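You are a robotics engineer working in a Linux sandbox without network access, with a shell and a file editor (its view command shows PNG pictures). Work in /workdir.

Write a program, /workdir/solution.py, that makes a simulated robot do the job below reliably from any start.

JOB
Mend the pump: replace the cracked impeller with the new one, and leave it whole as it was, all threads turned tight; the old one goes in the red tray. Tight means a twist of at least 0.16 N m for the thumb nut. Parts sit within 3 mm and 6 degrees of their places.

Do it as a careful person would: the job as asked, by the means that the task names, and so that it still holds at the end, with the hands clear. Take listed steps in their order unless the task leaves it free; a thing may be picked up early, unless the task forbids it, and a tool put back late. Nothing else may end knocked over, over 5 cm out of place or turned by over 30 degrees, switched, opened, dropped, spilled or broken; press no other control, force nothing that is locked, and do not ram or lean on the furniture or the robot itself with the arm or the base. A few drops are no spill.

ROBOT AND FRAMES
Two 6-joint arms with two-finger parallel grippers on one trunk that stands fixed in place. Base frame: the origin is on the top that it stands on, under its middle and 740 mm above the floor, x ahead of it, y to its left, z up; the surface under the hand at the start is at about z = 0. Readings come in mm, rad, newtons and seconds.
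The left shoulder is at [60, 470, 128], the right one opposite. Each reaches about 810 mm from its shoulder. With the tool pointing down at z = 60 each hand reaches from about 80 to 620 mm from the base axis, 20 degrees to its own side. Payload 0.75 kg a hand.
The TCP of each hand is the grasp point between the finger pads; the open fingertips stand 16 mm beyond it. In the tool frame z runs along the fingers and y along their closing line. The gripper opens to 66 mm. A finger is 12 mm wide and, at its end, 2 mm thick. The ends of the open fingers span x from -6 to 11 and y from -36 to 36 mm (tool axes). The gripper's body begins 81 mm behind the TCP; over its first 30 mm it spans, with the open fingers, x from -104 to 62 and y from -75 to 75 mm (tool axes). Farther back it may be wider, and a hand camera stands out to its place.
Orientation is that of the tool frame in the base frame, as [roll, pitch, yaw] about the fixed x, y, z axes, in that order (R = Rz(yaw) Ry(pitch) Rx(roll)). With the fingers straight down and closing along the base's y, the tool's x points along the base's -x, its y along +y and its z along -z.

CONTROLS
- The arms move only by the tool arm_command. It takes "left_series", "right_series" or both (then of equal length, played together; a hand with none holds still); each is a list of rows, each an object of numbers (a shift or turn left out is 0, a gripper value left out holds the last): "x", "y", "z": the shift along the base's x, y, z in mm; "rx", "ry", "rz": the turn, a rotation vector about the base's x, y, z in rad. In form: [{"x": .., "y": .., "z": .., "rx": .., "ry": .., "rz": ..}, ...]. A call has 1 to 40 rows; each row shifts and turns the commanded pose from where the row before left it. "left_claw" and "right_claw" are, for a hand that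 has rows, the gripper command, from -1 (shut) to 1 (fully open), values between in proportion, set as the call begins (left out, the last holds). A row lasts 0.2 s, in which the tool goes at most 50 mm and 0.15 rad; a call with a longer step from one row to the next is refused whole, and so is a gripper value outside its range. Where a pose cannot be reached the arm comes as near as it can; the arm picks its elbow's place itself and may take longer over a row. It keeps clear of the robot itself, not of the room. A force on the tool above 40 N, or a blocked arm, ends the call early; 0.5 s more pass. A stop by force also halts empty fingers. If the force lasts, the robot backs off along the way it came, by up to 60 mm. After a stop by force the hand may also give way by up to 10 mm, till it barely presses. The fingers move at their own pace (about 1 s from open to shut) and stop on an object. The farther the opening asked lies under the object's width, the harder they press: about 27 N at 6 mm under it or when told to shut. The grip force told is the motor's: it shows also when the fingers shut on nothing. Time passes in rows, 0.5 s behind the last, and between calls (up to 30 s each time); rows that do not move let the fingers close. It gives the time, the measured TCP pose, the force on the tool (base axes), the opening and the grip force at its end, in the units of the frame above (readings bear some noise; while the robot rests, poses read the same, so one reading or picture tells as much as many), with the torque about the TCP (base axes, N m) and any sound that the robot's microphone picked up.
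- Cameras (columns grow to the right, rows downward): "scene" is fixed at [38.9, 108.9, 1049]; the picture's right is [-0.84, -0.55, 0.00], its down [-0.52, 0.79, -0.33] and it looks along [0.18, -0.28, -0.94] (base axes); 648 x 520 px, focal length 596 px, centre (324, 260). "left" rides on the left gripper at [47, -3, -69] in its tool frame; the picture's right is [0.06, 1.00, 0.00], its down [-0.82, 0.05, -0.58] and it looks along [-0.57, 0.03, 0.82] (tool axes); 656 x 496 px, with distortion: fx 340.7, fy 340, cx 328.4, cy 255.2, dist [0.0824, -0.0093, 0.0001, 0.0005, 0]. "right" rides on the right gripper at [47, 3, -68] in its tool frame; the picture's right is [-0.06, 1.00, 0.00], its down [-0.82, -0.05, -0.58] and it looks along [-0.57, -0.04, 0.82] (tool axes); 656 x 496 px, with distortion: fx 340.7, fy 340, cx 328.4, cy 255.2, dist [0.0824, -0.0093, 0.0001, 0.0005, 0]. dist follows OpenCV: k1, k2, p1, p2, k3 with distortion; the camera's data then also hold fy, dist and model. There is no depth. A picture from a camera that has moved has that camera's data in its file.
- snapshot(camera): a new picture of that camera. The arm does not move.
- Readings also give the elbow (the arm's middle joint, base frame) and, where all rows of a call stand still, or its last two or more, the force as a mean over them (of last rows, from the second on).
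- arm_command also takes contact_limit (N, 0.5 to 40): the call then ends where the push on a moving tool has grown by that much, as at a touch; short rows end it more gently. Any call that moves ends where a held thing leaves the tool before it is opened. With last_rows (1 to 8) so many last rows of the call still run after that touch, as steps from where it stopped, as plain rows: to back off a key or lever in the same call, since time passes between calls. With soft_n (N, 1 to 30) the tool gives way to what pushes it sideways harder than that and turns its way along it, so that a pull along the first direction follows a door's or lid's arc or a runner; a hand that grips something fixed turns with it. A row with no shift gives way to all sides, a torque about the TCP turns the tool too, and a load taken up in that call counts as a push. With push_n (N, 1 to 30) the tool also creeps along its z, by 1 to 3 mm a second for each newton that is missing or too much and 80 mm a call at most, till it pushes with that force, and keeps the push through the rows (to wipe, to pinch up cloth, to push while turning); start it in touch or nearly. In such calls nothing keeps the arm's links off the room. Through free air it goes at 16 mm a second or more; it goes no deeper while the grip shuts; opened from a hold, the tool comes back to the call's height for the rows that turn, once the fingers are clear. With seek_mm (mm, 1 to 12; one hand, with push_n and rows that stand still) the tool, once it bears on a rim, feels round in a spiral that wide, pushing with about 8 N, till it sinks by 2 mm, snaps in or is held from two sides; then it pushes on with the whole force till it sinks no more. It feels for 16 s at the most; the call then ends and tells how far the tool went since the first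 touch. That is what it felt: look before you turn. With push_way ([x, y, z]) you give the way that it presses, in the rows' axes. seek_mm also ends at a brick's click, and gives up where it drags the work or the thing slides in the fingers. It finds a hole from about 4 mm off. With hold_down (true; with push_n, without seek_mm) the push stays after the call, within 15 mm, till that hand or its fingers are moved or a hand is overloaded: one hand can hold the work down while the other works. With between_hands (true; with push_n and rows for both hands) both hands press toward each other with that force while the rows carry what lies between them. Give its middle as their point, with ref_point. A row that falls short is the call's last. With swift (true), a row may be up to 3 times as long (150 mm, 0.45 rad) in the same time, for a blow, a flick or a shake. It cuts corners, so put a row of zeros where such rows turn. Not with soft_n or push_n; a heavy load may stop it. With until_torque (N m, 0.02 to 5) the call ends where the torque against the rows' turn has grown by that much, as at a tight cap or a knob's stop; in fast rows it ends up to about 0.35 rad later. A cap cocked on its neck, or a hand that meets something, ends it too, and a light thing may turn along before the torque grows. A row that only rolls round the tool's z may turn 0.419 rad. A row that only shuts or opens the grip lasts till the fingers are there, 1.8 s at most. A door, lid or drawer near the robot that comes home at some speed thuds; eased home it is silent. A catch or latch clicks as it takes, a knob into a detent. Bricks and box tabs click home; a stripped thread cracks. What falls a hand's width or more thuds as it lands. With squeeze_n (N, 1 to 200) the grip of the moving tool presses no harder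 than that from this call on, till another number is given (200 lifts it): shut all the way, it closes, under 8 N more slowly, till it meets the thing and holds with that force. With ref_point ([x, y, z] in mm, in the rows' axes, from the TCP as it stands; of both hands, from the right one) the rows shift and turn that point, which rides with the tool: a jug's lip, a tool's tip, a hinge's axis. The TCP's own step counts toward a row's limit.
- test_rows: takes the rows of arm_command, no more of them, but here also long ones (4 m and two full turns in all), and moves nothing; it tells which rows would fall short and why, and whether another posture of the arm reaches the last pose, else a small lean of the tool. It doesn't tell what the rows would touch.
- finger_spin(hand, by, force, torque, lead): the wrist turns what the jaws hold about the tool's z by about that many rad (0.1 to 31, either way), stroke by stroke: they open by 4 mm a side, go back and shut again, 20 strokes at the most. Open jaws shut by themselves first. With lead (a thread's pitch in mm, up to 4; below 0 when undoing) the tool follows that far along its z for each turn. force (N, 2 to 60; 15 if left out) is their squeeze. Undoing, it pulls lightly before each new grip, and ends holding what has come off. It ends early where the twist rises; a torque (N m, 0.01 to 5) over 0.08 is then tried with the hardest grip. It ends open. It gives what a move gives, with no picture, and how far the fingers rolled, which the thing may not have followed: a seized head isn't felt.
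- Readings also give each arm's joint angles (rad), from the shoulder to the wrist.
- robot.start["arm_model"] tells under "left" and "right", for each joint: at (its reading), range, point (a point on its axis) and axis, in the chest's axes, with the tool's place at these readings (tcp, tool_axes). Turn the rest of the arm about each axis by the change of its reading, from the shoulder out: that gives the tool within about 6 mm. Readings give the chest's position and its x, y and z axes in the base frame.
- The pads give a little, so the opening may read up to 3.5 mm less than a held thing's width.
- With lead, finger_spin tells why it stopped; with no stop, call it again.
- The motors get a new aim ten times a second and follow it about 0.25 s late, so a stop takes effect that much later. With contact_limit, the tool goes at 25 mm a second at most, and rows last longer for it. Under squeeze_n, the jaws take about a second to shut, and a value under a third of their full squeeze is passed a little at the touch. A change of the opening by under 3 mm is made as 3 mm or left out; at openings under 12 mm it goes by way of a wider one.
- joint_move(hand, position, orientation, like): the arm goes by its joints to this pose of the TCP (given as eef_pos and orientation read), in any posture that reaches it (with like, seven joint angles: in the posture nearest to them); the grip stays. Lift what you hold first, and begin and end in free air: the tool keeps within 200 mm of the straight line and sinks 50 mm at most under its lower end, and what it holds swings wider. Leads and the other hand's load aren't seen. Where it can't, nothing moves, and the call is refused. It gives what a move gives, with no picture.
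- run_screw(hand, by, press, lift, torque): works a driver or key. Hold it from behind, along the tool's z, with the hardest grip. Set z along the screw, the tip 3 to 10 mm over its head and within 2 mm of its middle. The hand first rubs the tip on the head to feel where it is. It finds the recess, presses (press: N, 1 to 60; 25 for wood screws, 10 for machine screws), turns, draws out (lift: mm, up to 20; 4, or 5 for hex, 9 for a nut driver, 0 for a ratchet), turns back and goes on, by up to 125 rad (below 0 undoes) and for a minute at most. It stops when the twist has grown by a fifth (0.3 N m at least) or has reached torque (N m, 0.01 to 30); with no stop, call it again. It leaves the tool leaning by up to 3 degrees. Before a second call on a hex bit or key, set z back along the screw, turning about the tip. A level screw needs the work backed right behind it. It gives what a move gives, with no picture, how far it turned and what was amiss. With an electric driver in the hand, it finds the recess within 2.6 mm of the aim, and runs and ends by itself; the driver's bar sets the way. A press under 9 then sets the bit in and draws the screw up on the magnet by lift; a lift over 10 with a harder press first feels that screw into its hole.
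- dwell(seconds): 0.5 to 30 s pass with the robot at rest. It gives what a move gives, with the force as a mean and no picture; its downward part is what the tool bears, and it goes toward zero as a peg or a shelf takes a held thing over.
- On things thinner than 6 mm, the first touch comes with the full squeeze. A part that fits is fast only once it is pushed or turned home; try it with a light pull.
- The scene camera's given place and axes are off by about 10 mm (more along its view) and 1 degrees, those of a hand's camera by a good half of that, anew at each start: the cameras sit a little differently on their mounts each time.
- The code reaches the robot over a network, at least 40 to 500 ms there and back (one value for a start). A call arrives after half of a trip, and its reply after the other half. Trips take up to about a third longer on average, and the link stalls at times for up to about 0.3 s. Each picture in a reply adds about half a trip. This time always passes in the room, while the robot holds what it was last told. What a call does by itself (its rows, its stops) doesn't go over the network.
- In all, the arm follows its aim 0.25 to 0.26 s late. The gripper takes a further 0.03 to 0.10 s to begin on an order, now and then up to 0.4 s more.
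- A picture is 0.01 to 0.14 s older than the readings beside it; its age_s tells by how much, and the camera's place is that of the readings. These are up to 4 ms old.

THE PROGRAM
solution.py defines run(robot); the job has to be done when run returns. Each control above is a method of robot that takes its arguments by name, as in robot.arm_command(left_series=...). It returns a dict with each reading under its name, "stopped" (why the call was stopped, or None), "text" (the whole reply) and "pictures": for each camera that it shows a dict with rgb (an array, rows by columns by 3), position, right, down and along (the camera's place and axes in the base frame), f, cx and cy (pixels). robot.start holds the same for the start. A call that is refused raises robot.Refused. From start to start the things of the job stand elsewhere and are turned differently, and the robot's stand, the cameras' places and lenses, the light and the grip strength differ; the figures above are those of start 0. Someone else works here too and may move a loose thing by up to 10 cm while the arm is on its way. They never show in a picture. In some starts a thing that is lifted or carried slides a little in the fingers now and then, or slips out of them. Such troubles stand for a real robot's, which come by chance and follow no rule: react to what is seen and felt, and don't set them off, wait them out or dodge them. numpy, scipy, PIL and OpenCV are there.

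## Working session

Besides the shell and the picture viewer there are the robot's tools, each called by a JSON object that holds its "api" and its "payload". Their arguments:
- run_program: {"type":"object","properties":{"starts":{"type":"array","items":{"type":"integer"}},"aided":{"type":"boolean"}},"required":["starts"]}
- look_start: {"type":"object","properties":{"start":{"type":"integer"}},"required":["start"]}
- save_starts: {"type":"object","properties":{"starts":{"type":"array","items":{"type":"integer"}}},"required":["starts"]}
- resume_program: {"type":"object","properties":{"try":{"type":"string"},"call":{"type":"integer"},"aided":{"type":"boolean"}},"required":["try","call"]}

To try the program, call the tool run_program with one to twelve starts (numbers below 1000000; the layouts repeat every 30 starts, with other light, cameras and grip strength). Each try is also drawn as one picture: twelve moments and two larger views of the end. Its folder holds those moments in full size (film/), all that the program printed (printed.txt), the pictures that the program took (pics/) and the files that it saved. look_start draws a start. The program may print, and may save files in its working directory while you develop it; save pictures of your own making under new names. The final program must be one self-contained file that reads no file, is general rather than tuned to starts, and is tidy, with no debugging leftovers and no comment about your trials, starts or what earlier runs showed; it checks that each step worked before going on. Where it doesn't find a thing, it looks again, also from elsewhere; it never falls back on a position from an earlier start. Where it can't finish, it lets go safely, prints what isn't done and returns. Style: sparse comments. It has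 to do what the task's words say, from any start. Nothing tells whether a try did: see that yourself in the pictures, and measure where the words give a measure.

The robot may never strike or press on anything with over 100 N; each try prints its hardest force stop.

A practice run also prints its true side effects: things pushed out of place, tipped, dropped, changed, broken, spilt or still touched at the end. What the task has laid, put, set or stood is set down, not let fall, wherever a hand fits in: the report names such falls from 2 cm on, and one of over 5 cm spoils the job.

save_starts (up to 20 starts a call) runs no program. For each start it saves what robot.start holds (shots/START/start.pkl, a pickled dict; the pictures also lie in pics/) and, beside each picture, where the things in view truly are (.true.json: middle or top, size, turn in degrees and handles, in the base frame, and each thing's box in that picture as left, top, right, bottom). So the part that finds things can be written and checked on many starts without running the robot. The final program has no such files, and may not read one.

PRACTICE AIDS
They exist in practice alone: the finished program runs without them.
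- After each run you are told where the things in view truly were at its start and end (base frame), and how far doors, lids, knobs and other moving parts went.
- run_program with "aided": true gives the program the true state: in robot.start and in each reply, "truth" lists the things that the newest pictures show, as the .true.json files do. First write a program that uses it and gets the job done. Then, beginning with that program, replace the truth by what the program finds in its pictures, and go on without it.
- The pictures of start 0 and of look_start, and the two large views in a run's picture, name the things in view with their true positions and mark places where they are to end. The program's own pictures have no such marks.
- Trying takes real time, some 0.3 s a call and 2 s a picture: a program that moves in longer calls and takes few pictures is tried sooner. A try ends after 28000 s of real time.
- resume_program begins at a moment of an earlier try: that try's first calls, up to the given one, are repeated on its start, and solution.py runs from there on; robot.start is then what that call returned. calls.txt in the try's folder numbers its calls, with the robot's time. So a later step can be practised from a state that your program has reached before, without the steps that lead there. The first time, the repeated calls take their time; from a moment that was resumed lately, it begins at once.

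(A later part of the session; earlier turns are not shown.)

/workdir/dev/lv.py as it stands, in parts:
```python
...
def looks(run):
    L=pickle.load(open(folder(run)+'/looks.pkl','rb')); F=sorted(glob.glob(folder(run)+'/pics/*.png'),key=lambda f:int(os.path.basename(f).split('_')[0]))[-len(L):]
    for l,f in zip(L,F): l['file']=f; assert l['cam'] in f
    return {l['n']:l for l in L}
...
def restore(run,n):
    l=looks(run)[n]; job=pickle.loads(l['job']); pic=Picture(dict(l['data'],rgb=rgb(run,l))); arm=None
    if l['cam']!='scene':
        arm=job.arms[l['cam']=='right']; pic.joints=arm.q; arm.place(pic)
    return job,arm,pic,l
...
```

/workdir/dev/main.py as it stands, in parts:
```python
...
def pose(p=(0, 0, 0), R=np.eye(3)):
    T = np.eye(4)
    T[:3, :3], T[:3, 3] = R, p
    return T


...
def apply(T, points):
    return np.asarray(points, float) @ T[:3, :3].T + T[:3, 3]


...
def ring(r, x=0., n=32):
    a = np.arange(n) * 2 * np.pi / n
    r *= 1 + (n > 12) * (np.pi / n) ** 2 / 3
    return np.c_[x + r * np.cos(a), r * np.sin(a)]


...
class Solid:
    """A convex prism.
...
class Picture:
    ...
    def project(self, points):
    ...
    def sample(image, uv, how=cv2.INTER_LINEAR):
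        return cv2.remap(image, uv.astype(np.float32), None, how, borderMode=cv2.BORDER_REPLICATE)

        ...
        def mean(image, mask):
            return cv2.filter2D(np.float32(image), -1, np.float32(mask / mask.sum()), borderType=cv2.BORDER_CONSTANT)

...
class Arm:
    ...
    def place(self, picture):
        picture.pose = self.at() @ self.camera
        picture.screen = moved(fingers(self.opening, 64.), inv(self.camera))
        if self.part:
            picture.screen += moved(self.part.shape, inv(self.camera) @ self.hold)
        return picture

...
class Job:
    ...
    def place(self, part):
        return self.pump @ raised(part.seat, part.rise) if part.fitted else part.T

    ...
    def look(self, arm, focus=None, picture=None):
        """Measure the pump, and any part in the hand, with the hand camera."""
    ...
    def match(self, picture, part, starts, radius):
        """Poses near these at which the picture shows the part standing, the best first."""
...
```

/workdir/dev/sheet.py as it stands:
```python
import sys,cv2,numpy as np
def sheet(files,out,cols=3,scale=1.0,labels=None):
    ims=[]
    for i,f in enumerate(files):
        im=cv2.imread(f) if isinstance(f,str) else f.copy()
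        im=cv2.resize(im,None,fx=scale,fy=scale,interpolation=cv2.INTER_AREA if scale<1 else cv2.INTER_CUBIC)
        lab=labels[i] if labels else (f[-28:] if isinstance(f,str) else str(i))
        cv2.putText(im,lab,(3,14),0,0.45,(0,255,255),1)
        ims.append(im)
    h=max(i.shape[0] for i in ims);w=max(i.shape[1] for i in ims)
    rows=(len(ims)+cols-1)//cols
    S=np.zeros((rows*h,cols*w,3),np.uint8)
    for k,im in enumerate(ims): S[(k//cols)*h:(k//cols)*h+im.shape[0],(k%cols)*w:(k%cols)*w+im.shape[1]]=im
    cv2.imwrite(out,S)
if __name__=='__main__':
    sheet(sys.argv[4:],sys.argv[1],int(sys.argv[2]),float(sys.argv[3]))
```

View /workdir/dev/a.png

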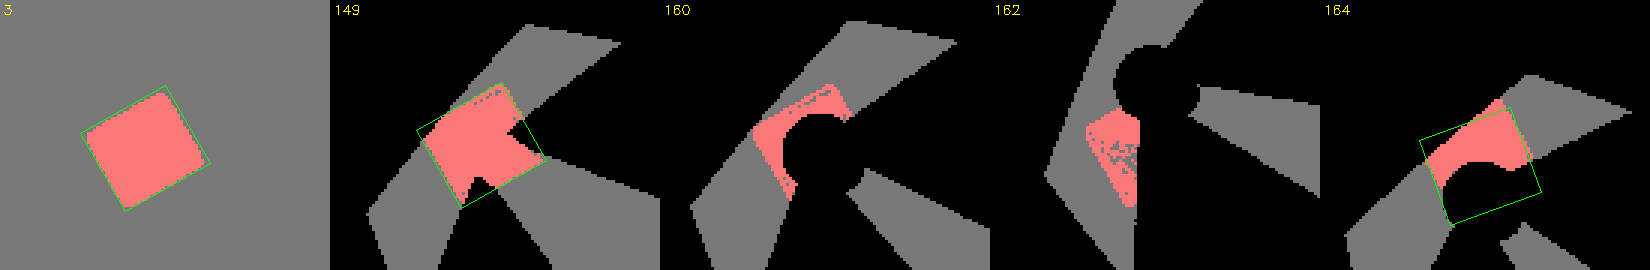

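```bash
cd /workdir/dev; cat > an23.py <<'E'
from lv import *
import random
runs=['24.%d'%s for s in (60,61,65,66,67,69,71,12,73,74)]+['22.2','22.10','22.18']
random.seed(1)
data=[]
for r in runs:
    L=looks(r)
    a=[n for n,l in L.items() if 'regrip' in l['stack']]
    b=[n for n,l in L.items() if 'locate' in l['stack'] and pickle.loads(l['job']).todo[0][1].name=='thumb nut' and 'search' not in l['stack']]
    for n in random.sample(a,2)+random.sample(b,3):
        job,arm,pic,l=restore(r,n); nut=job.todo[0][1]
        if nut.fitted: job.look(arm,nut,pic); T=job.place(nut); z=T[2,3]
        else:
            f=job.match(pic,nut,[nut.T],60)
            if not f: continue
            T=f[0]; z=0.
        pic.maps={}; vars(pic).pop('slopes',0); vars(pic).pop('colours',0)
        u=pic.project(apply(inv(pic.pose)@T,[0,0,15])); data.append((pic,T,z,nut.fitted,(inv(pic.pose)@T)[2,3]))
def model(p):
    rs,z0,r,z1,rt,z2=p
    return [Solid(ring(rs),0,z0,'bs',1),Solid(ring(r),z0,z1,dark=1),Solid(ring(r),z1,z2,'ts',1,top=ring(rt))]
def ev(shape):
    S=[];Z=[]
    for pic,T,z,fit,d in data:
        s,U=pic.fit(shape,T,(3,3,2.5,.005,.005,STILL),pose(UP*15),(6,4,3)); S.append(s); Z.append(U[2,3]-z)
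    return np.array(S),np.array(Z)
def show(shape):
    S,Z=ev(shape); f=np.array([d[3] for d in data]); near=np.array([d[4]<140 for d in data])
    return ' '.join('%s sc %.2f min %.2f z %.2f+-%.2f |'%(k,S[m].mean(),S[m].min(),Z[m].mean(),Z[m].std()) for k,m in (('fitted',f),('near',~f&near),('far',~f&~near)))
def val(p):
    S,Z=ev(model(p)); return S.mean()-.05*abs(Z.mean())
print(len(data),show(NUT))
p=np.array([7.6,18.5,13.1,29,11.8,30.7]); best=val(p)
for step in (.6,.3,.15):
  for rep in range(2):
    for i in range(6):
        for sg in (1,-1):
            while True:
                q=p.copy(); q[i]+=sg*step*(.5 if i in(0,2) else 1); v=val(q)
                if v>best+5e-4: p,best=q,v
                else: break
  print(np.round(p,2).tolist(),show(model(p)),flush=True)
E
time python an23.py
```

```text
65 fitted sc 0.74 min 0.61 z -0.00+-0.28 | near sc 0.73 min 0.55 z 0.45+-1.31 | far sc 0.80 min 0.67 z 1.01+-1.05 |
[7.9, 19.7, 13.7, 29.0, 13.0, 30.1] fitted sc 0.81 min 0.73 z -0.00+-0.32 | near sc 0.79 min 0.67 z 0.24+-1.52 | far sc 0.84 min 0.74 z 0.07+-1.03 |
[7.6, 19.7, 13.7, 29.0, 13.0, 30.4] fitted sc 0.83 min 0.76 z -0.15+-0.32 | near sc 0.82 min 0.70 z 0.17+-1.52 | far sc 0.85 min 0.74 z 0.11+-1.03 |
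[7.6, 19.7, 13.7, 29.0, 13.0, 30.4] fitted sc 0.83 min 0.76 z -0.15+-0.32 | near sc 0.82 min 0.70 z 0.17+-1.52 | far sc 0.85 min 0.74 z 0.11+-1.03 |
real	0m42.183s
user	0m41.530s
sys	0m0.754s
```

```bash
cd /workdir && ls && ls dev dev/src runs | head -120 && wc -l dev/src/*.py && cat dev/src/a_geometry.py
```

```text
dev
pics
runs
shots
solution.py
start0
dev:
T21.pkl
__pycache__
a.png
an1.py
an10.py
an11.py
an12.py
an13.py
an14.py
an15.py
an16.py
an2.py
an20.py
an21.py
an22.py
an23.py
an3.py
an4.py
an5.py
an6.py
an7.py
an8.py
an9.py
arm.py
b.png
ba.py
build.py
ed.py
fing.py
fing2.py
fing3.py
harness.py
head.py
kin.py
lv.py
main.py
model0.py
model1.py
par.pkl
par1.pkl
pv.py
rec.py
s1.png
sh.sh
sheet.py
src
tab.py
turns.py
vis.py
x1.py
zoom.py

dev/src:
a_geometry.py
b_vision.py
c_arm.py
d_job.py

runs:
002_start1
004_start0
005_start21
006_start19
006_start3
007_start3
008_start3
009_start3
010_start3
011_start3
012_start3
013_start3
014_start15
015_start3
016_start3
017_start3
018_start3
019_start3
020_start3
021_start3
022_start10
022_start12
022_start18
022_start2
023_start12
024_start12
024_start60
024_start61
024_start64
024_start65
024_start66
024_start67
024_start68
024_start69
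024_start71
024_start73
024_start74
025_start68
026_start68
027_start68
028_start68
029_start68
030_start68
  175 dev/src/a_geometry.py
  261 dev/src/b_vision.py
  290 dev/src/c_arm.py
  693 dev/src/d_job.py
 1419 total
"""Replace the pump's cracked impeller.

Poses are 4x4 matrices in mm. Things are located by fitting their outlines to the edges in a
picture; every grasp and fit is aimed by the hand camera and checked afterwards.
"""
import itertools
from contextlib import suppress
from functools import cached_property

import cv2
import numpy as np
from scipy.spatial.transform import Rotation


class Trouble(Exception):
    """A step did not work out."""


# ---------------------------------------------------------------- geometry

UP = np.array([0., 0., 1.])
DOWN = np.diag([-1., 1., -1.])


def turn(vector):
    return Rotation.from_rotvec(vector).as_matrix()


def rz(angle):
    return turn(UP * angle)


def pose(p=(0, 0, 0), R=np.eye(3)):
    T = np.eye(4)
    T[:3, :3], T[:3, 3] = R, p
    return T


def inv(T):
    return pose(-T[:3, :3].T @ T[:3, 3], T[:3, :3].T)


def apply(T, points):
    return np.asarray(points, float) @ T[:3, :3].T + T[:3, 3]


def raised(T, dz):
    return pose(UP * dz) @ T


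def gap(A, B):
    return np.r_[A[:3, 3] - B[:3, 3], Rotation.from_matrix(A[:3, :3] @ B[:3, :3].T).as_rotvec()]


def apart(A, B):
    return np.hypot(*(A - B)[:2, 3])


def unit(v):
    return v / np.maximum(np.linalg.norm(v, axis=-1, keepdims=True), 1e-9)


def swing(a, b):
    """The least rotation that takes direction a to direction b."""
    axis = np.cross(a, b)
    return turn(unit(axis) * np.arctan2(np.linalg.norm(axis), np.dot(a, b)))


def tilt(T):
    return np.arccos(np.clip(T[2, 2], -1, 1))


def yaw(T):
    R = swing(T[:3, 2], UP) @ T[:3, :3]
    return np.arctan2(R[1, 0], R[0, 0])


def wrap(angle):
    return (angle + np.pi) % (2 * np.pi) - np.pi


# ---------------------------------------------------------------- shapes

def ring(r, x=0., n=32):
    a = np.arange(n) * 2 * np.pi / n
    r *= 1 + (n > 12) * (np.pi / n) ** 2 / 3
    return np.c_[x + r * np.cos(a), r * np.sin(a)]


def rect(x0, x1, y0, y1):
    return np.array([[x0, y0], [x1, y0], [x1, y1], [x0, y1]], float)


def lozenge(big, small, d):
    a = np.arccos((big - small) / d)
    end, side = np.linspace(-a, a, 11), np.linspace(a, np.pi - a, 7)
    half = np.r_[np.c_[d + small * np.cos(end), small * np.sin(end)], big * np.c_[np.cos(side), np.sin(side)]]
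    return np.r_[half, -half]


class Solid:
    """A convex prism.

    edges: b, t, s for its bottom, top and side edges where they form the silhouette, in capitals
    for creases too. dark: 1 if it is darker than what lies behind it, -1 if brighter.
    """

    def __init__(self, polygon, z0, z1, edges='bts', dark=0, top=None, hides=True):
        n = len(polygon)
        i = np.arange(n)
        j = (i + 1) % n
        V = np.r_[np.c_[polygon, np.full(n, z0)], np.c_[polygon if top is None else top, np.full(n, z1)]]
        self.corners, self.dark, self.hides = V, dark, hides
        self.normals = np.r_[unit(np.cross(V[j] - V[i], V[i + n] - V[i])), [-UP, UP]]
        self.depths = (self.normals * V[np.r_[i, 0, n]]).sum(1)
        kinds = dict(b=(i, j, i, i * 0 + n), t=(i + n, j + n, i, i * 0 + n + 1), s=(i, i + n, i, (i - 1) % n))
        self.edges = np.concatenate([np.c_[np.transpose(kinds[k.lower()]), np.full(n, k.isupper())] for k in edges])

    def moved(self, T):
        new = object.__new__(Solid)
        normals = self.normals @ T[:3, :3].T
        vars(new).update(vars(self), corners=apply(T, self.corners), normals=normals,
                         depths=self.depths + normals @ T[:3, 3])
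        return new


def moved(shape, T):
    return [solid.moved(T) for solid in shape]


def blank(shape):
    """The same shape without edges: it only hides what is behind it."""
    shape = moved(shape, pose())
    for solid in shape:
        solid.edges = solid.edges[:0]
    return shape


def circle(r, z, dark=0, x=0.):
    return Solid(ring(r, x), z - .05, z, 'T', dark, hides=False)


def fingers(opening, length=41.3):
    shape = []
    for side in (-1, 1):
        def section(back):
            y = sorted(side * (opening / 2 + np.array([.1007 * back, 1.62 + .446 * back])))
            return rect(-1.8 - .362 * back, 8.15 + .201 * back, *y)
        shape.append(Solid(section(length), 16 - length, 16, 'ts', 1, top=section(0)))
    return shape


STUD_X, STUD_TOP, SHAFT_TOP = 52., 91.5, 97.
THREAD = 6.2
PITCH = 1.

PUMP = [Solid(rect(-69.7, 69.7, -39.6, 39.6), 3, 6.8, 'bt'),
        Solid(rect(-31.7, 31.7, -25.9, 25.9), 11, 40.2, 'Ts'),
        Solid(rect(-20.8, 20.8, 25.9, 37.2), 11.7, 41.2),
        Solid(rect(-22, 22, -26.4, -25.9), 15.9, 35.3, hides=False),
        Solid(ring(26.8), 50.9, 71.8, 'bs'),
        Solid(ring(7.9, n=24), 20, 50, 's').moved(pose([8, 0, 63.1], turn([-np.pi / 2, 0, 0]))),
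        circle(25.9, 72.2, 1), circle(24.5, 72.2, -1), circle(23.6, 72.1, 1),
        Solid(ring(2.65, n=16), 72, 95.8, 'ts'),
        Solid(rect(-59, 59, -8.5, 8.5), 65.5, 71.3)]
for stud in (-STUD_X, STUD_X):
    PUMP += [Solid(ring(5.1, stud, 6), 4, 65.5, 's'), Solid(ring(2.95, stud, 16), 72, 90.6, 'ts')]
COVER = [Solid(lozenge(28.4, 9.4, STUD_X), 0, 6), Solid(ring(20.9), 6, 36.5, 'Ts'),
         Solid(ring(11.1), 36.5, 52, 's'), Solid(ring(11.6), 52.4, 54.4, 'ts'), circle(8.3, 56.3, 1),
         circle(3.7, 6.05, x=-STUD_X), circle(3.7, 6.05, x=STUD_X)]
NUT = [Solid(ring(7.6), 0, 18.5, 'bs', 1), Solid(ring(13.4), 18.5, 29.7, dark=1)]
CAP = [Solid(ring(7.5), 0, 13.2)]
IMPELLER = [Solid(ring(21), 0, 1.5), Solid(ring(7.15), 12, 30.4, 'Ts'), circle(3.27, 30.6, 1)]
TRAY = np.array([130., 120.])
TRAY_FLOOR = 4.
```

```bash
cd /workdir && cat dev/src/b_vision.py
```

```text
# ---------------------------------------------------------------- vision

CELL = 4.
GRID = np.stack(np.meshgrid(np.arange(-120, 560, CELL), np.arange(-520, 520, CELL), indexing='ij'), -1)


def far(T):
    return np.linalg.norm(GRID - T[:2, 3], axis=2)


def hidden(shape, eye, points, margin):
    out = np.zeros(len(points), bool)
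    for solid in shape:
        if solid.hides:
            rate = (points - eye) @ solid.normals.T
            t = (solid.depths - margin - solid.normals @ eye) / np.where(abs(rate) < 1e-9, 1e-9, rate)
            out |= np.where(rate < 0, t, 0).max(1) < np.where(rate >= 0, t, 1).min(1).clip(max=1)
    return out


class Picture:
    """A camera picture. pose places the camera; screen holds what blocks its view, in camera axes."""

    def __init__(self, data):
        self.rgb = np.ascontiguousarray(data['rgb'][:, :, :3])
        self.size = np.array(self.rgb.shape[1::-1])
        self.focal = np.array([data['f'], data.get('fy', data['f'])])
        self.centre = np.array([data['cx'], data['cy']]) - .5
        self.dist = np.array(data.get('dist', np.zeros(5)), float)
        axes = np.column_stack([data['right'], data['down'], data['along']])
        self.pose = pose(data['position'], Rotation.from_matrix(axes).as_matrix())
        self.tone = np.log(cv2.GaussianBlur(self.rgb.astype(np.float32), (0, 0), .7) + 40)
        self.screen = []
        self.maps = {}

    def project(self, points):
        z = np.maximum(points[..., 2], 1.)
        x, y = points[..., 0] / z, points[..., 1] / z
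        k1, k2, p1, p2, k3 = self.dist
        r = np.minimum(x * x + y * y, 2.5)
        g = 1 + r * (k1 + r * (k2 + r * k3))
        return np.stack([x * g + 2 * p1 * x * y + p2 * (r + 2 * x * x),
                         y * g + p1 * (r + 2 * y * y) + 2 * p2 * x * y], -1) * self.focal + self.centre

    def shows(self, points, uv):
        return (points[..., 2] > 15) & (uv > 3).all(-1) & (uv < self.size - 4).all(-1)

    def rays(self, uv):
        flat = (np.asarray(uv, float).reshape(-1, 1, 2) - self.centre) / self.focal
        flat = cv2.undistortPoints(flat, np.eye(3), self.dist).reshape(-1, 2)
        return np.c_[flat, np.ones(len(flat))]

    def ground(self, uv, z):
        rays, eye = self.rays(uv) @ self.pose[:3, :3].T, self.pose[:3, 3]
        return eye + rays * (z - eye[2]) / np.minimum(rays[:, 2:], -.05)

    @staticmethod
    def sample(image, uv, how=cv2.INTER_LINEAR):
        return cv2.remap(image, uv.astype(np.float32), None, how, borderMode=cv2.BORDER_REPLICATE)

    @cached_property
    def slopes(self):
        gx, gy = (cv2.Sobel(self.tone, cv2.CV_32F, *d, scale=.125) for d in ((1, 0), (0, 1)))
        best = (gx * gx + gy * gy).argmax(2)[..., None]
        return np.take_along_axis(gx, best, 2)[..., 0], np.take_along_axis(gy, best, 2)[..., 0]

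    @cached_property
    def colours(self):
        """Masks by colour, with the pale table as white."""
        log = np.log(cv2.GaussianBlur(self.rgb.astype(np.float32), (0, 0), 1) + 6)
        light = log.mean(2)
        paleness = light - 3 * np.maximum(np.ptp(log, axis=2) - .3, 0)
        r, g, b = np.moveaxis(log - np.median(log[paleness >= np.percentile(paleness, 70)], axis=0), 2, 0)
        light, hue = (r + g + b) / 3, np.hypot(r - g, g - b)
        smooth = cv2.blur(np.hypot(*self.slopes), (3, 3)) < .022
        masks = dict(red=(r - g > .5) & (r - g > 2 * (g - b)) & (light > -1.7),
                     brown=(r - g > .15) & (g - b > .15) & (r - g < 2 * (g - b)) & (light < -.25),
                     blue=(b - r > .11) & (g - r > .01) & (b - g > .01) & ((light > -.9) | (b - r > .45)),
                     green=(g - r > .25) & (g - b > .2),
                     black=(light < -.65) & (hue < .3),
                     table=(hue < .13) & (light > -.85) & smooth)
        return {name: mask.astype(np.uint8) for name, mask in masks.items()}

    def silhouette(self, shape):
        mask = np.zeros(self.rgb.shape[:2], np.uint8)
        for solid in shape:
            points = np.r_[solid.corners, solid.corners[solid.edges[:, :2]].mean(1)]
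            cv2.fillConvexPoly(mask, cv2.convexHull(self.project(points).astype(np.int32)), 1)
        return mask

    @property
    def unscreened(self):
        return cv2.erode(1 - self.silhouette(self.screen), np.ones((9, 9), np.uint8))

    def plan(self, colour, z=0.):
        """Seen from above: which cells of the grid are in view, and which of them have this colour."""
        points = apply(inv(self.pose), np.dstack([GRID, np.full(GRID.shape[:2], z)]))
        uv = self.project(points)
        seen = self.shows(points, uv) & (self.sample(self.unscreened, uv, cv2.INTER_NEAREST) > 0)
        seen &= np.hypot(points[..., 0], points[..., 1]) < 1.4 * points[..., 2]
        return seen, seen & (self.sample(self.colours[colour] * np.float32(1), uv) > .6)

    def blobs(self, colour, z, least, most):
        """Places of the patches of one colour whose area, in mm2 across the line of sight, is in range."""
        mask = cv2.morphologyEx(self.colours[colour] & self.unscreened, cv2.MORPH_CLOSE, np.ones((3, 3), np.uint8))
        count, _, stats, middles = cv2.connectedComponentsWithStats(mask)
        if count < 2:
            return []
        places = self.ground(middles[1:], z)
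        local = apply(inv(self.pose), places)
        areas = stats[1:, cv2.CC_STAT_AREA] * local[:, 2] ** 3 / np.linalg.norm(local, axis=1) / self.focal.prod()
        return list(places[(areas > least) & (areas < most) & (stats[1:, cv2.CC_STAT_AREA] > 12)])

    def share(self, colour, shape, T):
        """How much of a shape's silhouette has this colour."""
        mask = self.silhouette(moved(shape, inv(self.pose) @ T)) & self.unscreened
        return (mask & self.colours[colour]).sum() / max(mask.sum(), 1)

    def clutter(self, points, shape):
        """The shares of these points that are seen against something other than table or shape, and unseen."""
        known = cv2.dilate(self.silhouette(moved(shape, inv(self.pose))), np.ones((15, 15), np.uint8))
        points = apply(inv(self.pose), points)[None]
        uv = self.project(points)
        seen = self.shows(points, uv) & (self.sample(self.unscreened & ~known, uv, cv2.INTER_NEAREST) > 0)
        return np.mean(seen & (self.sample(self.colours['table'], uv, cv2.INTER_NEAREST) == 0)), np.mean(~seen)

    def outline(self, shape, T, spacing=4.):
        """Visible edge points of a shape at T (camera axes): points, pixels, outward normals, contrast signs."""
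        eye, rows = inv(T)[:3, 3], []
        for solid in (solid for solid in shape if len(solid.edges)):
            front = solid.normals @ eye > solid.depths
            a, b = front[solid.edges[:, 2]], front[solid.edges[:, 3]]
            keep = (a != b) | (a & b & (solid.edges[:, 4] > 0))
            edges, rim = solid.edges[keep], (a != b)[keep]
            uv = self.project(apply(T, solid.corners))
            lengths = np.minimum(np.linalg.norm(uv[edges[:, 0]] - uv[edges[:, 1]], axis=1), 800)
            n = np.diff(np.floor(np.r_[0, np.cumsum(lengths)] / spacing + .5)).astype(int)
            e = np.repeat(np.arange(len(edges)), n)
            t = (np.arange(len(e)) - np.repeat(np.cumsum(n) - n, n) + .5) / n[e]
            A, B = solid.corners[edges[e, 0]], solid.corners[edges[e, 1]]
            rows.append(np.c_[A + (B - A) * t[:, None], B - A,
                              solid.normals[edges[e, 2]] + solid.normals[edges[e, 3]], rim[e] * solid.dark])
        rows = np.concatenate(rows)
        local = apply(T, rows[:, :3])
        rows = rows[self.shows(local, self.project(local)) & ~hidden(self.screen, np.zeros(3), local, -.5)]
        rows = rows[~hidden(shape, eye, rows[:, :3], .25)]
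        uv = self.project(apply(T, rows[:, :3]))
        along = unit(self.project(apply(T, rows[:, :3] + .2 * unit(rows[:, 3:6]))) - uv)
        normals = along[:, ::-1] * [1, -1]
        outward = self.project(apply(T, rows[:, :3] + .2 * rows[:, 6:9])) - uv
        return rows[:, :3], uv, normals * np.where((outward * normals).sum(1) < 0, -1, 1)[:, None], rows[:, 9]

    def edges_across(self, uv, normals, dark, reach):
        """Offsets and weights of the strongest few edges along each normal."""
        d = np.arange(-reach - 1, reach + 1.01, .5)
        line, along = uv[:, None] + d[:, None] * normals[:, None], (normals[:, ::-1] * [-1, 1])[:, None]
        profile = sum(self.sample(self.tone, line + k * along) for k in (-1.3, 0, 1.3)) / 3
        change = profile[:, 2:] - profile[:, :-2]
        light = change.mean(2)
        strength = np.hypot(light, 1.5 * np.linalg.norm(change - light[..., None], axis=2))
        strength[dark[:, None] * light < 0] = 0
        a, b, c = strength[:, :-2], strength[:, 1:-1], strength[:, 2:]
        peaks = np.where((b > a) & (b >= c) & (b > .012), b, 0)
        offsets = np.where(peaks > 0, d[2:-2] + .25 * (a - c) / np.minimum(a - 2 * b + c, -1e-9), 0)
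        best = np.argsort(-peaks, 1)[:, :4]
        peaks = np.take_along_axis(peaks, best, 1)
        weights = peaks ** 2 / (peaks ** 2 + .04 ** 2) * np.sqrt(peaks / np.maximum(peaks[:, :1], 1e-9))
        return np.take_along_axis(offsets, best, 1), weights

    def fit(self, shape, T, spread, pivot, reaches=(10, 6, 4, 3)):
        """Refine T to the edges; spread is how far it may shift and turn in the axes of pivot.

        Returns the share of the outline that found an edge, and the pose.
        """
        start, back, x = inv(self.pose) @ T @ pivot, inv(pivot), np.zeros(6)
        stiffness, probes = 1 / np.array(spread, float) ** 2, np.diag([.05, .05, .05, 1e-3, 1e-3, 1e-3])

        def placed(x):
            return start @ pose(x[:3], turn(x[3:])) @ back

        for reach in reaches:
            points, uv, normals, dark = self.outline(shape, placed(x))
            if len(points) < 12:
                return 0., T
            offsets, weights = self.edges_across(uv, normals, dark, reach)
            x0 = x
            J = np.column_stack([((self.project(apply(placed(x0 + h), points)) - uv) * normals).sum(1) / h.sum()
                                 for h in probes])
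            for width in np.geomspace(.45 * reach, max(.15 * reach, .6), 8):
                misses = offsets - (J @ (x - x0))[:, None]
                votes = weights * np.exp(-.5 * (misses / width) ** 2)
                total = votes.sum(1)
                trust, miss = total / (total + .15) / (6 * width ** 2), (votes * misses).sum(1) / (total + 1e-9)
                x = x + np.linalg.solve(J.T @ (J * trust[:, None]) + np.diag(stiffness),
                                        J.T @ (trust * miss) - stiffness * x)
        return float(np.mean(total > .25)), self.pose @ placed(x)

    def edge_maps(self, cell):
        if cell not in self.maps:
            gx, gy = self.slopes
            size = np.hypot(gx, gy) + 1e-6
            strength, (w, h), maps = size ** 2 / (size ** 2 + .025 ** 2), self.size // cell, []
            for a in np.arange(16) * np.pi / 8:
                match = np.maximum((gx * np.cos(a) + gy * np.sin(a)) / size, 0).astype(np.float32)
                edge = cv2.dilate(strength * cv2.pow(match, 8), np.ones((cell + 1, cell + 1), np.uint8))
                edge = cv2.resize(edge[:h * cell, :w * cell], (w, h), interpolation=cv2.INTER_AREA)
                maps.append(cv2.GaussianBlur(edge, (0, 0), .7))
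            maps += [np.maximum(maps[k], maps[k + 8]) for k in range(8)]
            self.maps[cell] = np.array([m - .6 * cv2.blur(m, (9, 9)) for m in maps])
        return self.maps[cell]

    def seek(self, shape, guesses, radius, count, cell=2, level=False):
        """Slide each guess over the picture by up to radius pixels; returns the best few poses.

        level: slide it at its own height rather than across the line of sight.
        """
        n, found = int(radius / cell), []
        maps = np.pad(self.edge_maps(cell), ((0, 0), (n + 1, n + 1), (n + 1, n + 1)))
        for T in guesses:
            points, uv, normals, dark = self.outline(shape, inv(self.pose) @ T, 2.5 * cell)
            if len(points) < 12:
                continue
            way = np.round(np.arctan2(normals[:, 1], normals[:, 0]) * 8 / np.pi).astype(int)
            way = np.where(dark > 0, way % 16, np.where(dark < 0, (way + 8) % 16, 16 + way % 8))
            score = np.zeros((2 * n + 1, 2 * n + 1), np.float32)
            for k, (u, v) in zip(way, ((uv + .5) / cell).astype(int) + 1):
                score += maps[k, v:v + 2 * n + 1, u:u + 2 * n + 1]
            middle = apply(T, points.mean(0))
            local = apply(inv(self.pose), middle)
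            for _ in range(2):
                v, u = np.unravel_index(score.argmax(), score.shape)
                there = self.project(local) + (np.array([u, v]) - n) * cell
                there = self.ground(there, middle[2])[0] if level else apply(self.pose, self.rays(there)[0] * local[2])
                found.append((score[v, u] / (len(way) + 20), pose(there - middle) @ T))
                score[max(v - 3, 0):v + 4, max(u - 3, 0):u + 4] = -1
        return [T for _, T in sorted(found, key=lambda f: -f[0])[:count]]

    def best(self, shape, guesses, spread, pivot, reaches=(10, 6, 4, 3)):
        fits = [self.fit(shape, T, spread, pivot, reaches) for T in guesses]
        return max(fits, key=lambda f: f[0], default=(0., None))

    def tray(self):
        """Where the red tray is, if enough of it is in view: a red rectangle of its size with none around."""
        seen, red = self.plan('red', 10.)
        cells, best = np.moveaxis(np.mgrid[-30:31, -30:31], 0, -1) * CELL, (1.3, None)

        def mean(image, mask):
            return cv2.filter2D(np.float32(image), -1, np.float32(mask / mask.sum()), borderType=cv2.BORDER_CONSTANT)

        for angle in np.radians(np.arange(0, 180, 10)):
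            beyond = (abs(cells @ rz(angle)[:2, :2]) - TRAY / 2).max(2)
            inside, band = beyond < -3, (beyond > 3) & (beyond < 18)
            score = sum(mean(np.where(good, 1, -2 * seen), mask) / (.85 * mean(seen, mask) + .15)
                        for good, mask in ((red, inside), (seen & ~red, band)))
            score *= (mean(red, inside) > .4) & (mean(seen, band) > .4)
            at = np.unravel_index(score.argmax(), score.shape)
            if score[at] > best[0]:
                best = score[at], pose([*GRID[at], 0], rz(angle))
        return best[1]
```

```bash
cd /workdir && cat dev/src/c_arm.py
```

```text
# ---------------------------------------------------------------- arms

JOINTS = [0, 1, 3, 4, 5, 6]
SHOULDER, ROLL = 1, 5
SAG = np.radians([0, -.55, -.3, 0, -.1, 0])
FRICTION = np.radians([.17, 1.1, .55, .38, .38, .28])
SCATTER = np.radians([.07, .15, .17, .2, .13, .15])
ROLL_LIMIT = 2.8
STRETCH = 575.
PAD = np.array([0., 0., 10.])


def tool_pose(reply, side):
    return pose(reply[side + '_eef_pos'], Rotation.from_euler('xyz', reply[side + '_orientation']).as_matrix())


class Arm:
    """One arm, steered in joint space with its sag, friction and reading errors allowed for."""

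    def __init__(self, robot, side):
        start, model = robot.start, robot.start['arm_model'][side]
        chest = pose(start['chest position'], np.transpose(start['chest axes']))
        self.robot, self.side = robot, side
        self.signs = np.r_[np.ones(5), -np.sign(np.dot(model['axis'][-1], model['tool_axes'][2]))]
        self.zero, self.limits = np.array(model['at'])[JOINTS] * self.signs, np.array(model['range'])[JOINTS]
        self.points = apply(chest, np.array(model['point'])[JOINTS])
        self.axes = unit(np.array(model['axis'])[JOINTS] @ chest[:3, :3].T) * self.signs[:, None]
        self.home = chest @ pose(model['tcp'], Rotation.from_matrix(np.transpose(model['tool_axes'])).as_matrix())
        self.shoulder = self.points[SHOULDER]
        self.wrist = apply(inv(self.home), self.points[4])
        self.offset, self.shift, self.sights = np.zeros(6), np.zeros(3), []
        self.lag = np.c_[SAG, FRICTION]
        self.doubt = np.array([np.diag([.3 * f, .2 * f]) ** 2 for f in FRICTION])
        self.read(start)
        self.aim = self.q.copy()
        self.camera = inv(tool_pose(start, side)) @ Picture(start['pictures'][side]).pose
        self.part = self.hold = None
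        self.resting = self.adrift = False

    def fk(self, q):
        T, axes, points = np.eye(4), np.zeros((6, 3)), np.zeros((6, 3))
        for i, R in enumerate(turn(self.axes * (q - self.zero)[:, None])):
            axes[i], points[i] = T[:3, :3] @ self.axes[i], apply(T, self.points[i])
            T = T @ pose(self.points[i] - R @ self.points[i], R)
        T = T @ self.home
        return T, np.r_[np.cross(axes, T[:3, 3] - points).T, axes.T]

    def at(self, q=None):
        return pose(self.shift) @ self.fk((self.q if q is None else q) + self.offset)[0]

    def jacobian(self, q, point):
        T, J = self.fk(q + self.offset)
        J[:3] += np.cross(J[3:].T, T[:3, :3] @ point).T
        return J

    def ik(self, T, q):
        weight = np.array([1, 1, 1, 200, 200, 200.])
        for _ in range(40):
            F, J = self.fk(q + self.offset)
            miss, J = gap(T, pose(self.shift) @ F) * weight, J * weight[:, None]
            d = np.linalg.solve(J.T @ J + 4 * np.eye(6), J.T @ miss)
            q = q + d * min(1, .3 / max(abs(d).max(), 1e-9))
            if abs(d).max() < 1e-5:
                break
        if np.linalg.norm(miss) > 1 or (q < self.limits[:, 0] + .04).any() or (q > self.limits[:, 1] - .04).any():
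            raise Trouble(f'the {self.side} hand cannot reach {np.round(T[:3, 3])}')
        return q

    def read(self, reply):
        q = np.array(reply[self.side + '_joint angles'])[JOINTS] * self.signs
        T, J = self.fk(q)
        weight = np.array([1, 1, 1, 300, 300, 300.])
        J, miss = J * weight[:, None], gap(tool_pose(reply, self.side), T) * weight
        self.q = q + np.linalg.solve(J.T @ J + 1e4 * np.eye(6), J.T @ miss)
        self.opening, self.push = reply[self.side + '_opening'], reply[self.side + '_wrist_force'][2]
        self.twist = reply[self.side + '_torque'][2]

    def heading(self, p):
        return np.arctan2(*(p - self.shoulder)[1::-1])

    def distance(self, p):
        return np.hypot(*(p - self.shoulder)[:2])

    def roll_of(self, T):
        return wrap(yaw(T @ pose(R=DOWN)) - self.heading(T[:3, 3]))

    def facing(self, p, roll=0., lean=0.):
        """The tool at p, pointing down but for an outward lean."""
        return pose(p, rz(self.heading(np.array(p))) @ turn([0, -lean, 0]) @ rz(roll) @ DOWN)

    def lean_for(self, T):
        outward = np.cross(unit((T[:3, 3] - self.shoulder) * [1, 1, 0]), UP)
        for lean in np.arange(0, .9, .02):
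            leaning = pose(T[:3, 3], turn(outward * lean) @ T[:3, :3])
            if np.linalg.norm(apply(leaning, self.wrist) - self.shift - self.shoulder) < STRETCH:
                break
        return lean, leaning

    def within_reach(self, T):
        return self.lean_for(T)[1]

    def send(self, aims, **options):
        rows, last = [], self.aim
        for aim in aims:
            d = gap(self.fk(aim)[0], self.fk(last)[0])
            most = .41 if abs(aim - last)[:ROLL].max() < 1e-9 else .147
            n = int(max(np.linalg.norm(d[:3]) / 49, np.linalg.norm(d[3:]) / most)) + 1
            rows += [dict(zip(('x', 'y', 'z', 'rx', 'ry', 'rz'), (d / n).tolist()))] * n
            last = aim
        for i in range(0, len(rows), 40):
            reply = self.robot.arm_command(**{self.side + '_series': rows[i:i + 40]}, **options)
            if reply['stopped']:
                break
        self.read(reply)
        self.aim, self.resting = last.copy(), False
        if reply['stopped'] or 'out of reach' in reply['text']:
            self.aim, self.adrift = self.q.copy(), True
            raise Trouble(f'the {self.side} arm was stopped')

    def follow(self, path, free=True, rest=0, **options):
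        """Go through joint poses, leading each joint by its friction; free moves refine that lead."""
        path = np.r_[[self.q], path]
        steps, sag, friction = np.diff(path, axis=0), *self.lag.T
        way = np.zeros_like(steps)
        for j in range(6):
            side, k = np.clip((self.aim - self.q - sag)[j] / friction[j], -1, 1), 0
            while k < len(steps):
                end = k + 1
                while end < len(steps) and steps[end, j] * steps[k, j] >= 0 and (steps[k, j] or not steps[end, j]):
                    end += 1
                run = steps[k:end, j].sum()
                side = np.sign(run) if abs(run) > .4 * SCATTER[j] else side
                way[k:end, j], k = side, end
        aims = list(path[1:] + sag + way * friction)
        self.send(aims + aims[-1:] * rest, **options)
        free = free and not self.adrift and abs(self.push) < 5
        for j in np.flatnonzero(free * (abs(way[-1]) == 1) * (abs(self.q - path[0]) > 2 * SCATTER)):
            self.doubt[j, 0, 0] += (.03 * FRICTION[j] * (1 + 8 * abs(self.q - path[0])[:3].sum())) ** 2
            h, miss = np.array([1, way[-1, j]]), path[-1, j] - self.q[j]
            gain = self.doubt[j] @ h / (h @ self.doubt[j] @ h + 2 * SCATTER[j] ** 2)
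            self.lag[j] += gain * np.clip(miss, -3 * SCATTER[j], 3 * SCATTER[j])
            self.doubt[j] -= np.outer(gain, h @ self.doubt[j])

    def line(self, T, q, speed):
        """Joint poses along an eased straight line, bent round the trunk where it would pass too near."""
        start = self.at(q)
        ends = np.array([start[:3, 3], T[:3, 3]])
        first, last = (rz(-self.heading(A[:3, 3])) @ A[:3, :3] for A in (start, T))
        spin = Rotation.from_matrix(last @ first.T).as_rotvec()
        clear = min(*np.hypot(*ends[:, :2].T), 160.)
        n = int(1.25 * max(np.linalg.norm(ends[1] - ends[0]) / (.2 * speed), np.linalg.norm(spin) / .11)) + 2
        path = []
        for t in np.arange(1, n + 1) / n:
            t -= .6 * np.sin(2 * np.pi * t) / (2 * np.pi)
            p = [1 - t, t] @ ends
            p[:2] *= max(clear / np.hypot(*p[:2]), 1)
            q = self.ik(pose(p, rz(self.heading(p)) @ turn(t * spin) @ first), q)
            path.append(q)
        return path

    def move(self, T, speed=60., **options):
        self.follow(self.line(T, self.q, speed), **options)

    def travel(self, T, height, **options):
        """Go up to that height, roll, cross over and come down to T."""
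        here, path = self.at(), [self.q]
        if here[2, 3] < height - 5:
            path += self.line(self.within_reach(raised(here, height - here[2, 3])), self.q, 140.)
        roll = self.roll_of(T) - self.roll_of(self.at(path[-1]))
        if abs(roll) > .5:
            n = int(abs(roll) / .38) + 1
            path += [path[-1] + np.eye(6)[ROLL] * roll * k / n for k in range(1, n + 1)]
        if T[2, 3] < height - 5:
            path += self.line(self.within_reach(raised(T, height - T[2, 3])), path[-1], 200.)
        self.follow(path[1:] + self.line(T, path[-1], 140.), rest=1, **options)

    def error(self, T, point=PAD):
        return gap(T @ pose(point), self.at() @ pose(point))

    def settle(self, T, point=PAD, side=.8, height=2., lean=.025, spin=.05, tries=8):
        """Correct the pose by small steps, each with the few joints that help most."""
        allowed, stuck = np.array([side, side, height, lean, lean, spin]), np.zeros(6)
        for _ in range(tries):
            miss = self.error(T, point) / allowed
            if np.hypot(*miss[:2]) < 1 and abs(miss[2:]).max() < 1:
                return
            J, plans = self.jacobian(self.q, point) / allowed[:, None], []
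            for use in list(itertools.product((False, True), repeat=6))[1:]:
                use, d = np.array(use), np.zeros(6)
                d[use] = np.linalg.lstsq(J[:, use], miss, rcond=None)[0]
                plans.append((((miss - J @ d) ** 2).sum() + .6 * ((J * SCATTER)[:, use] ** 2).sum(), d))
            start, d = self.q, min(plans, key=lambda plan: plan[0])[1]
            d += stuck * (stuck * d > 0)
            n = int(abs(d).max() / .014) + 1
            self.follow(start + d * np.arange(1, n + 1)[:, None] / n)
            stuck = .5 * d * (abs(self.q - start) < .3 * abs(d))

    def shoulder_turn(self, q, dz):
        return np.eye(6)[SHOULDER] * dz / self.jacobian(q, PAD)[2, SHOULDER]

    def dip(self, dz):
        """Sink or press by the shoulder alone, so that no other joint slips."""
        down = self.shoulder_turn(self.q, -dz)
        slack = self.q[SHOULDER] + self.lag[SHOULDER] @ [1, np.sign(down[SHOULDER])] - self.aim[SHOULDER]
        taut = self.aim + np.eye(6)[SHOULDER] * slack * (slack * down[SHOULDER] > 0)
        n = int(abs(dz) / 4) + 1
        self.send([taut + down * k / n for k in range(1, n + 1)])

    def tug(self, dz):
        """Pull straight up in one brisk step."""
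        self.dip(-1)
        self.send([self.aim + self.ik(raised(self.at(), dz), self.q) - self.q])

    def poised(self, T, dz):
        """The pose from which a dip of dz ends at T."""
        q = self.ik(T, self.q)
        return self.at(q + self.shoulder_turn(q, dz))

    def relax(self):
        self.send([self.q + self.lag[:, 0]])

    def jaws(self, width):
        return {self.side + '_claw': float(np.clip(width / 33 - 1, -1, 1))}

    def open_to(self, width):
        self.send([self.aim] * 4, **self.jaws(width))

    def roll_to(self, angle, pace=.41, wait=0, **options):
        n = int(abs(angle - self.aim[ROLL]) / pace) + 1
        step = np.eye(6)[ROLL] * (angle - self.aim[ROLL]) / n
        self.send([self.aim] * wait + [self.aim + k * step for k in range(1, n + 1)], **options)

    def jump(self, q):
        """Go to joint angles q; unlike rows, this leaves no doubt where the motors are aimed."""
        T, like = self.fk(q)[0], np.insert(q * self.signs, 2, 0)
        self.read(self.robot.joint_move(hand=self.side, position=T[:3, 3].tolist(), like=like.tolist(),
                                        orientation=Rotation.from_matrix(T[:3, :3]).as_euler('xyz').tolist()))
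        self.aim, self.adrift = q.copy(), False

    def rest(self):
        if not self.resting:
            T = self.facing([self.shoulder[0] + 170, .94 * self.shoulder[1], 260])
            self.jump(self.ik(T, np.radians([10, -34, 115, 0, 100, 0])))
            self.resting = True

    def picture(self):
        picture = Picture(self.robot.snapshot(camera=self.side)['pictures'][self.side])
        picture.joints = self.q
        return self.place(picture)

    def place(self, picture):
        picture.pose = self.at() @ self.camera
        picture.screen = moved(fingers(self.opening, 64.), inv(self.camera))
        if self.part:
            picture.screen += moved(self.part.shape, inv(self.camera) @ self.hold)
        return picture

    def calibrate(self, picture):
        """Find how the camera sits on the hand from the outline of the fingers."""
        tool, shape, picture.screen = self.at(), fingers(self.opening), []
        guesses = picture.seek(shape, [pose(picture.pose[:3, 2] * d) @ tool for d in (-12, -6, 0, 6, 12)], 50, 3)
        score, T = picture.best(shape, guesses, (8, 8, 8, .008, .008, .008), pose(), (16, 8, 4, 3))
        if score > .7:
            self.camera = inv(T) @ picture.pose
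        self.place(picture)
        return score

    def learn(self, epoch, T):
        """Estimate the joints' reading errors: the pump, seen at T, stands level and still on the table."""
        if self.sights and abs(self.q - self.sights[-1][1]).max() < .04:
            return
        self.sights = self.sights[-40:] + [(epoch, self.q, inv(self.at()) @ T)]
        for _ in range(3):
            H = np.eye(6) / np.radians(2.5) ** 2
            g, before = -H @ self.offset, None
            for epoch, q, seen in self.sights:
                T, J = self.at(q) @ seen, self.jacobian(q, seen[:3, 3])
                e = np.r_[T[:3, 3], -T[1, 2], T[0, 2], yaw(T)]
                terms = [(J[2:5], e[2:5], np.array([1.2, .006, .006]))]
                if before and before[0] == epoch:
                    change = np.r_[(e - before[2])[:2], wrap(e[5] - before[2][5])]
                    terms.append(((J - before[1])[[0, 1, 5]], change, np.array([1., 1., .006])))
                before = epoch, J, e
                for A, r, sigma in terms:
                    A, r = A / sigma[:, None], r / sigma
                    weight = 1 / (1 + r @ r / 30)
                    H, g = H + weight * A.T @ A, g - weight * A.T @ r
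            self.offset = self.offset + np.linalg.solve(H, g)
```

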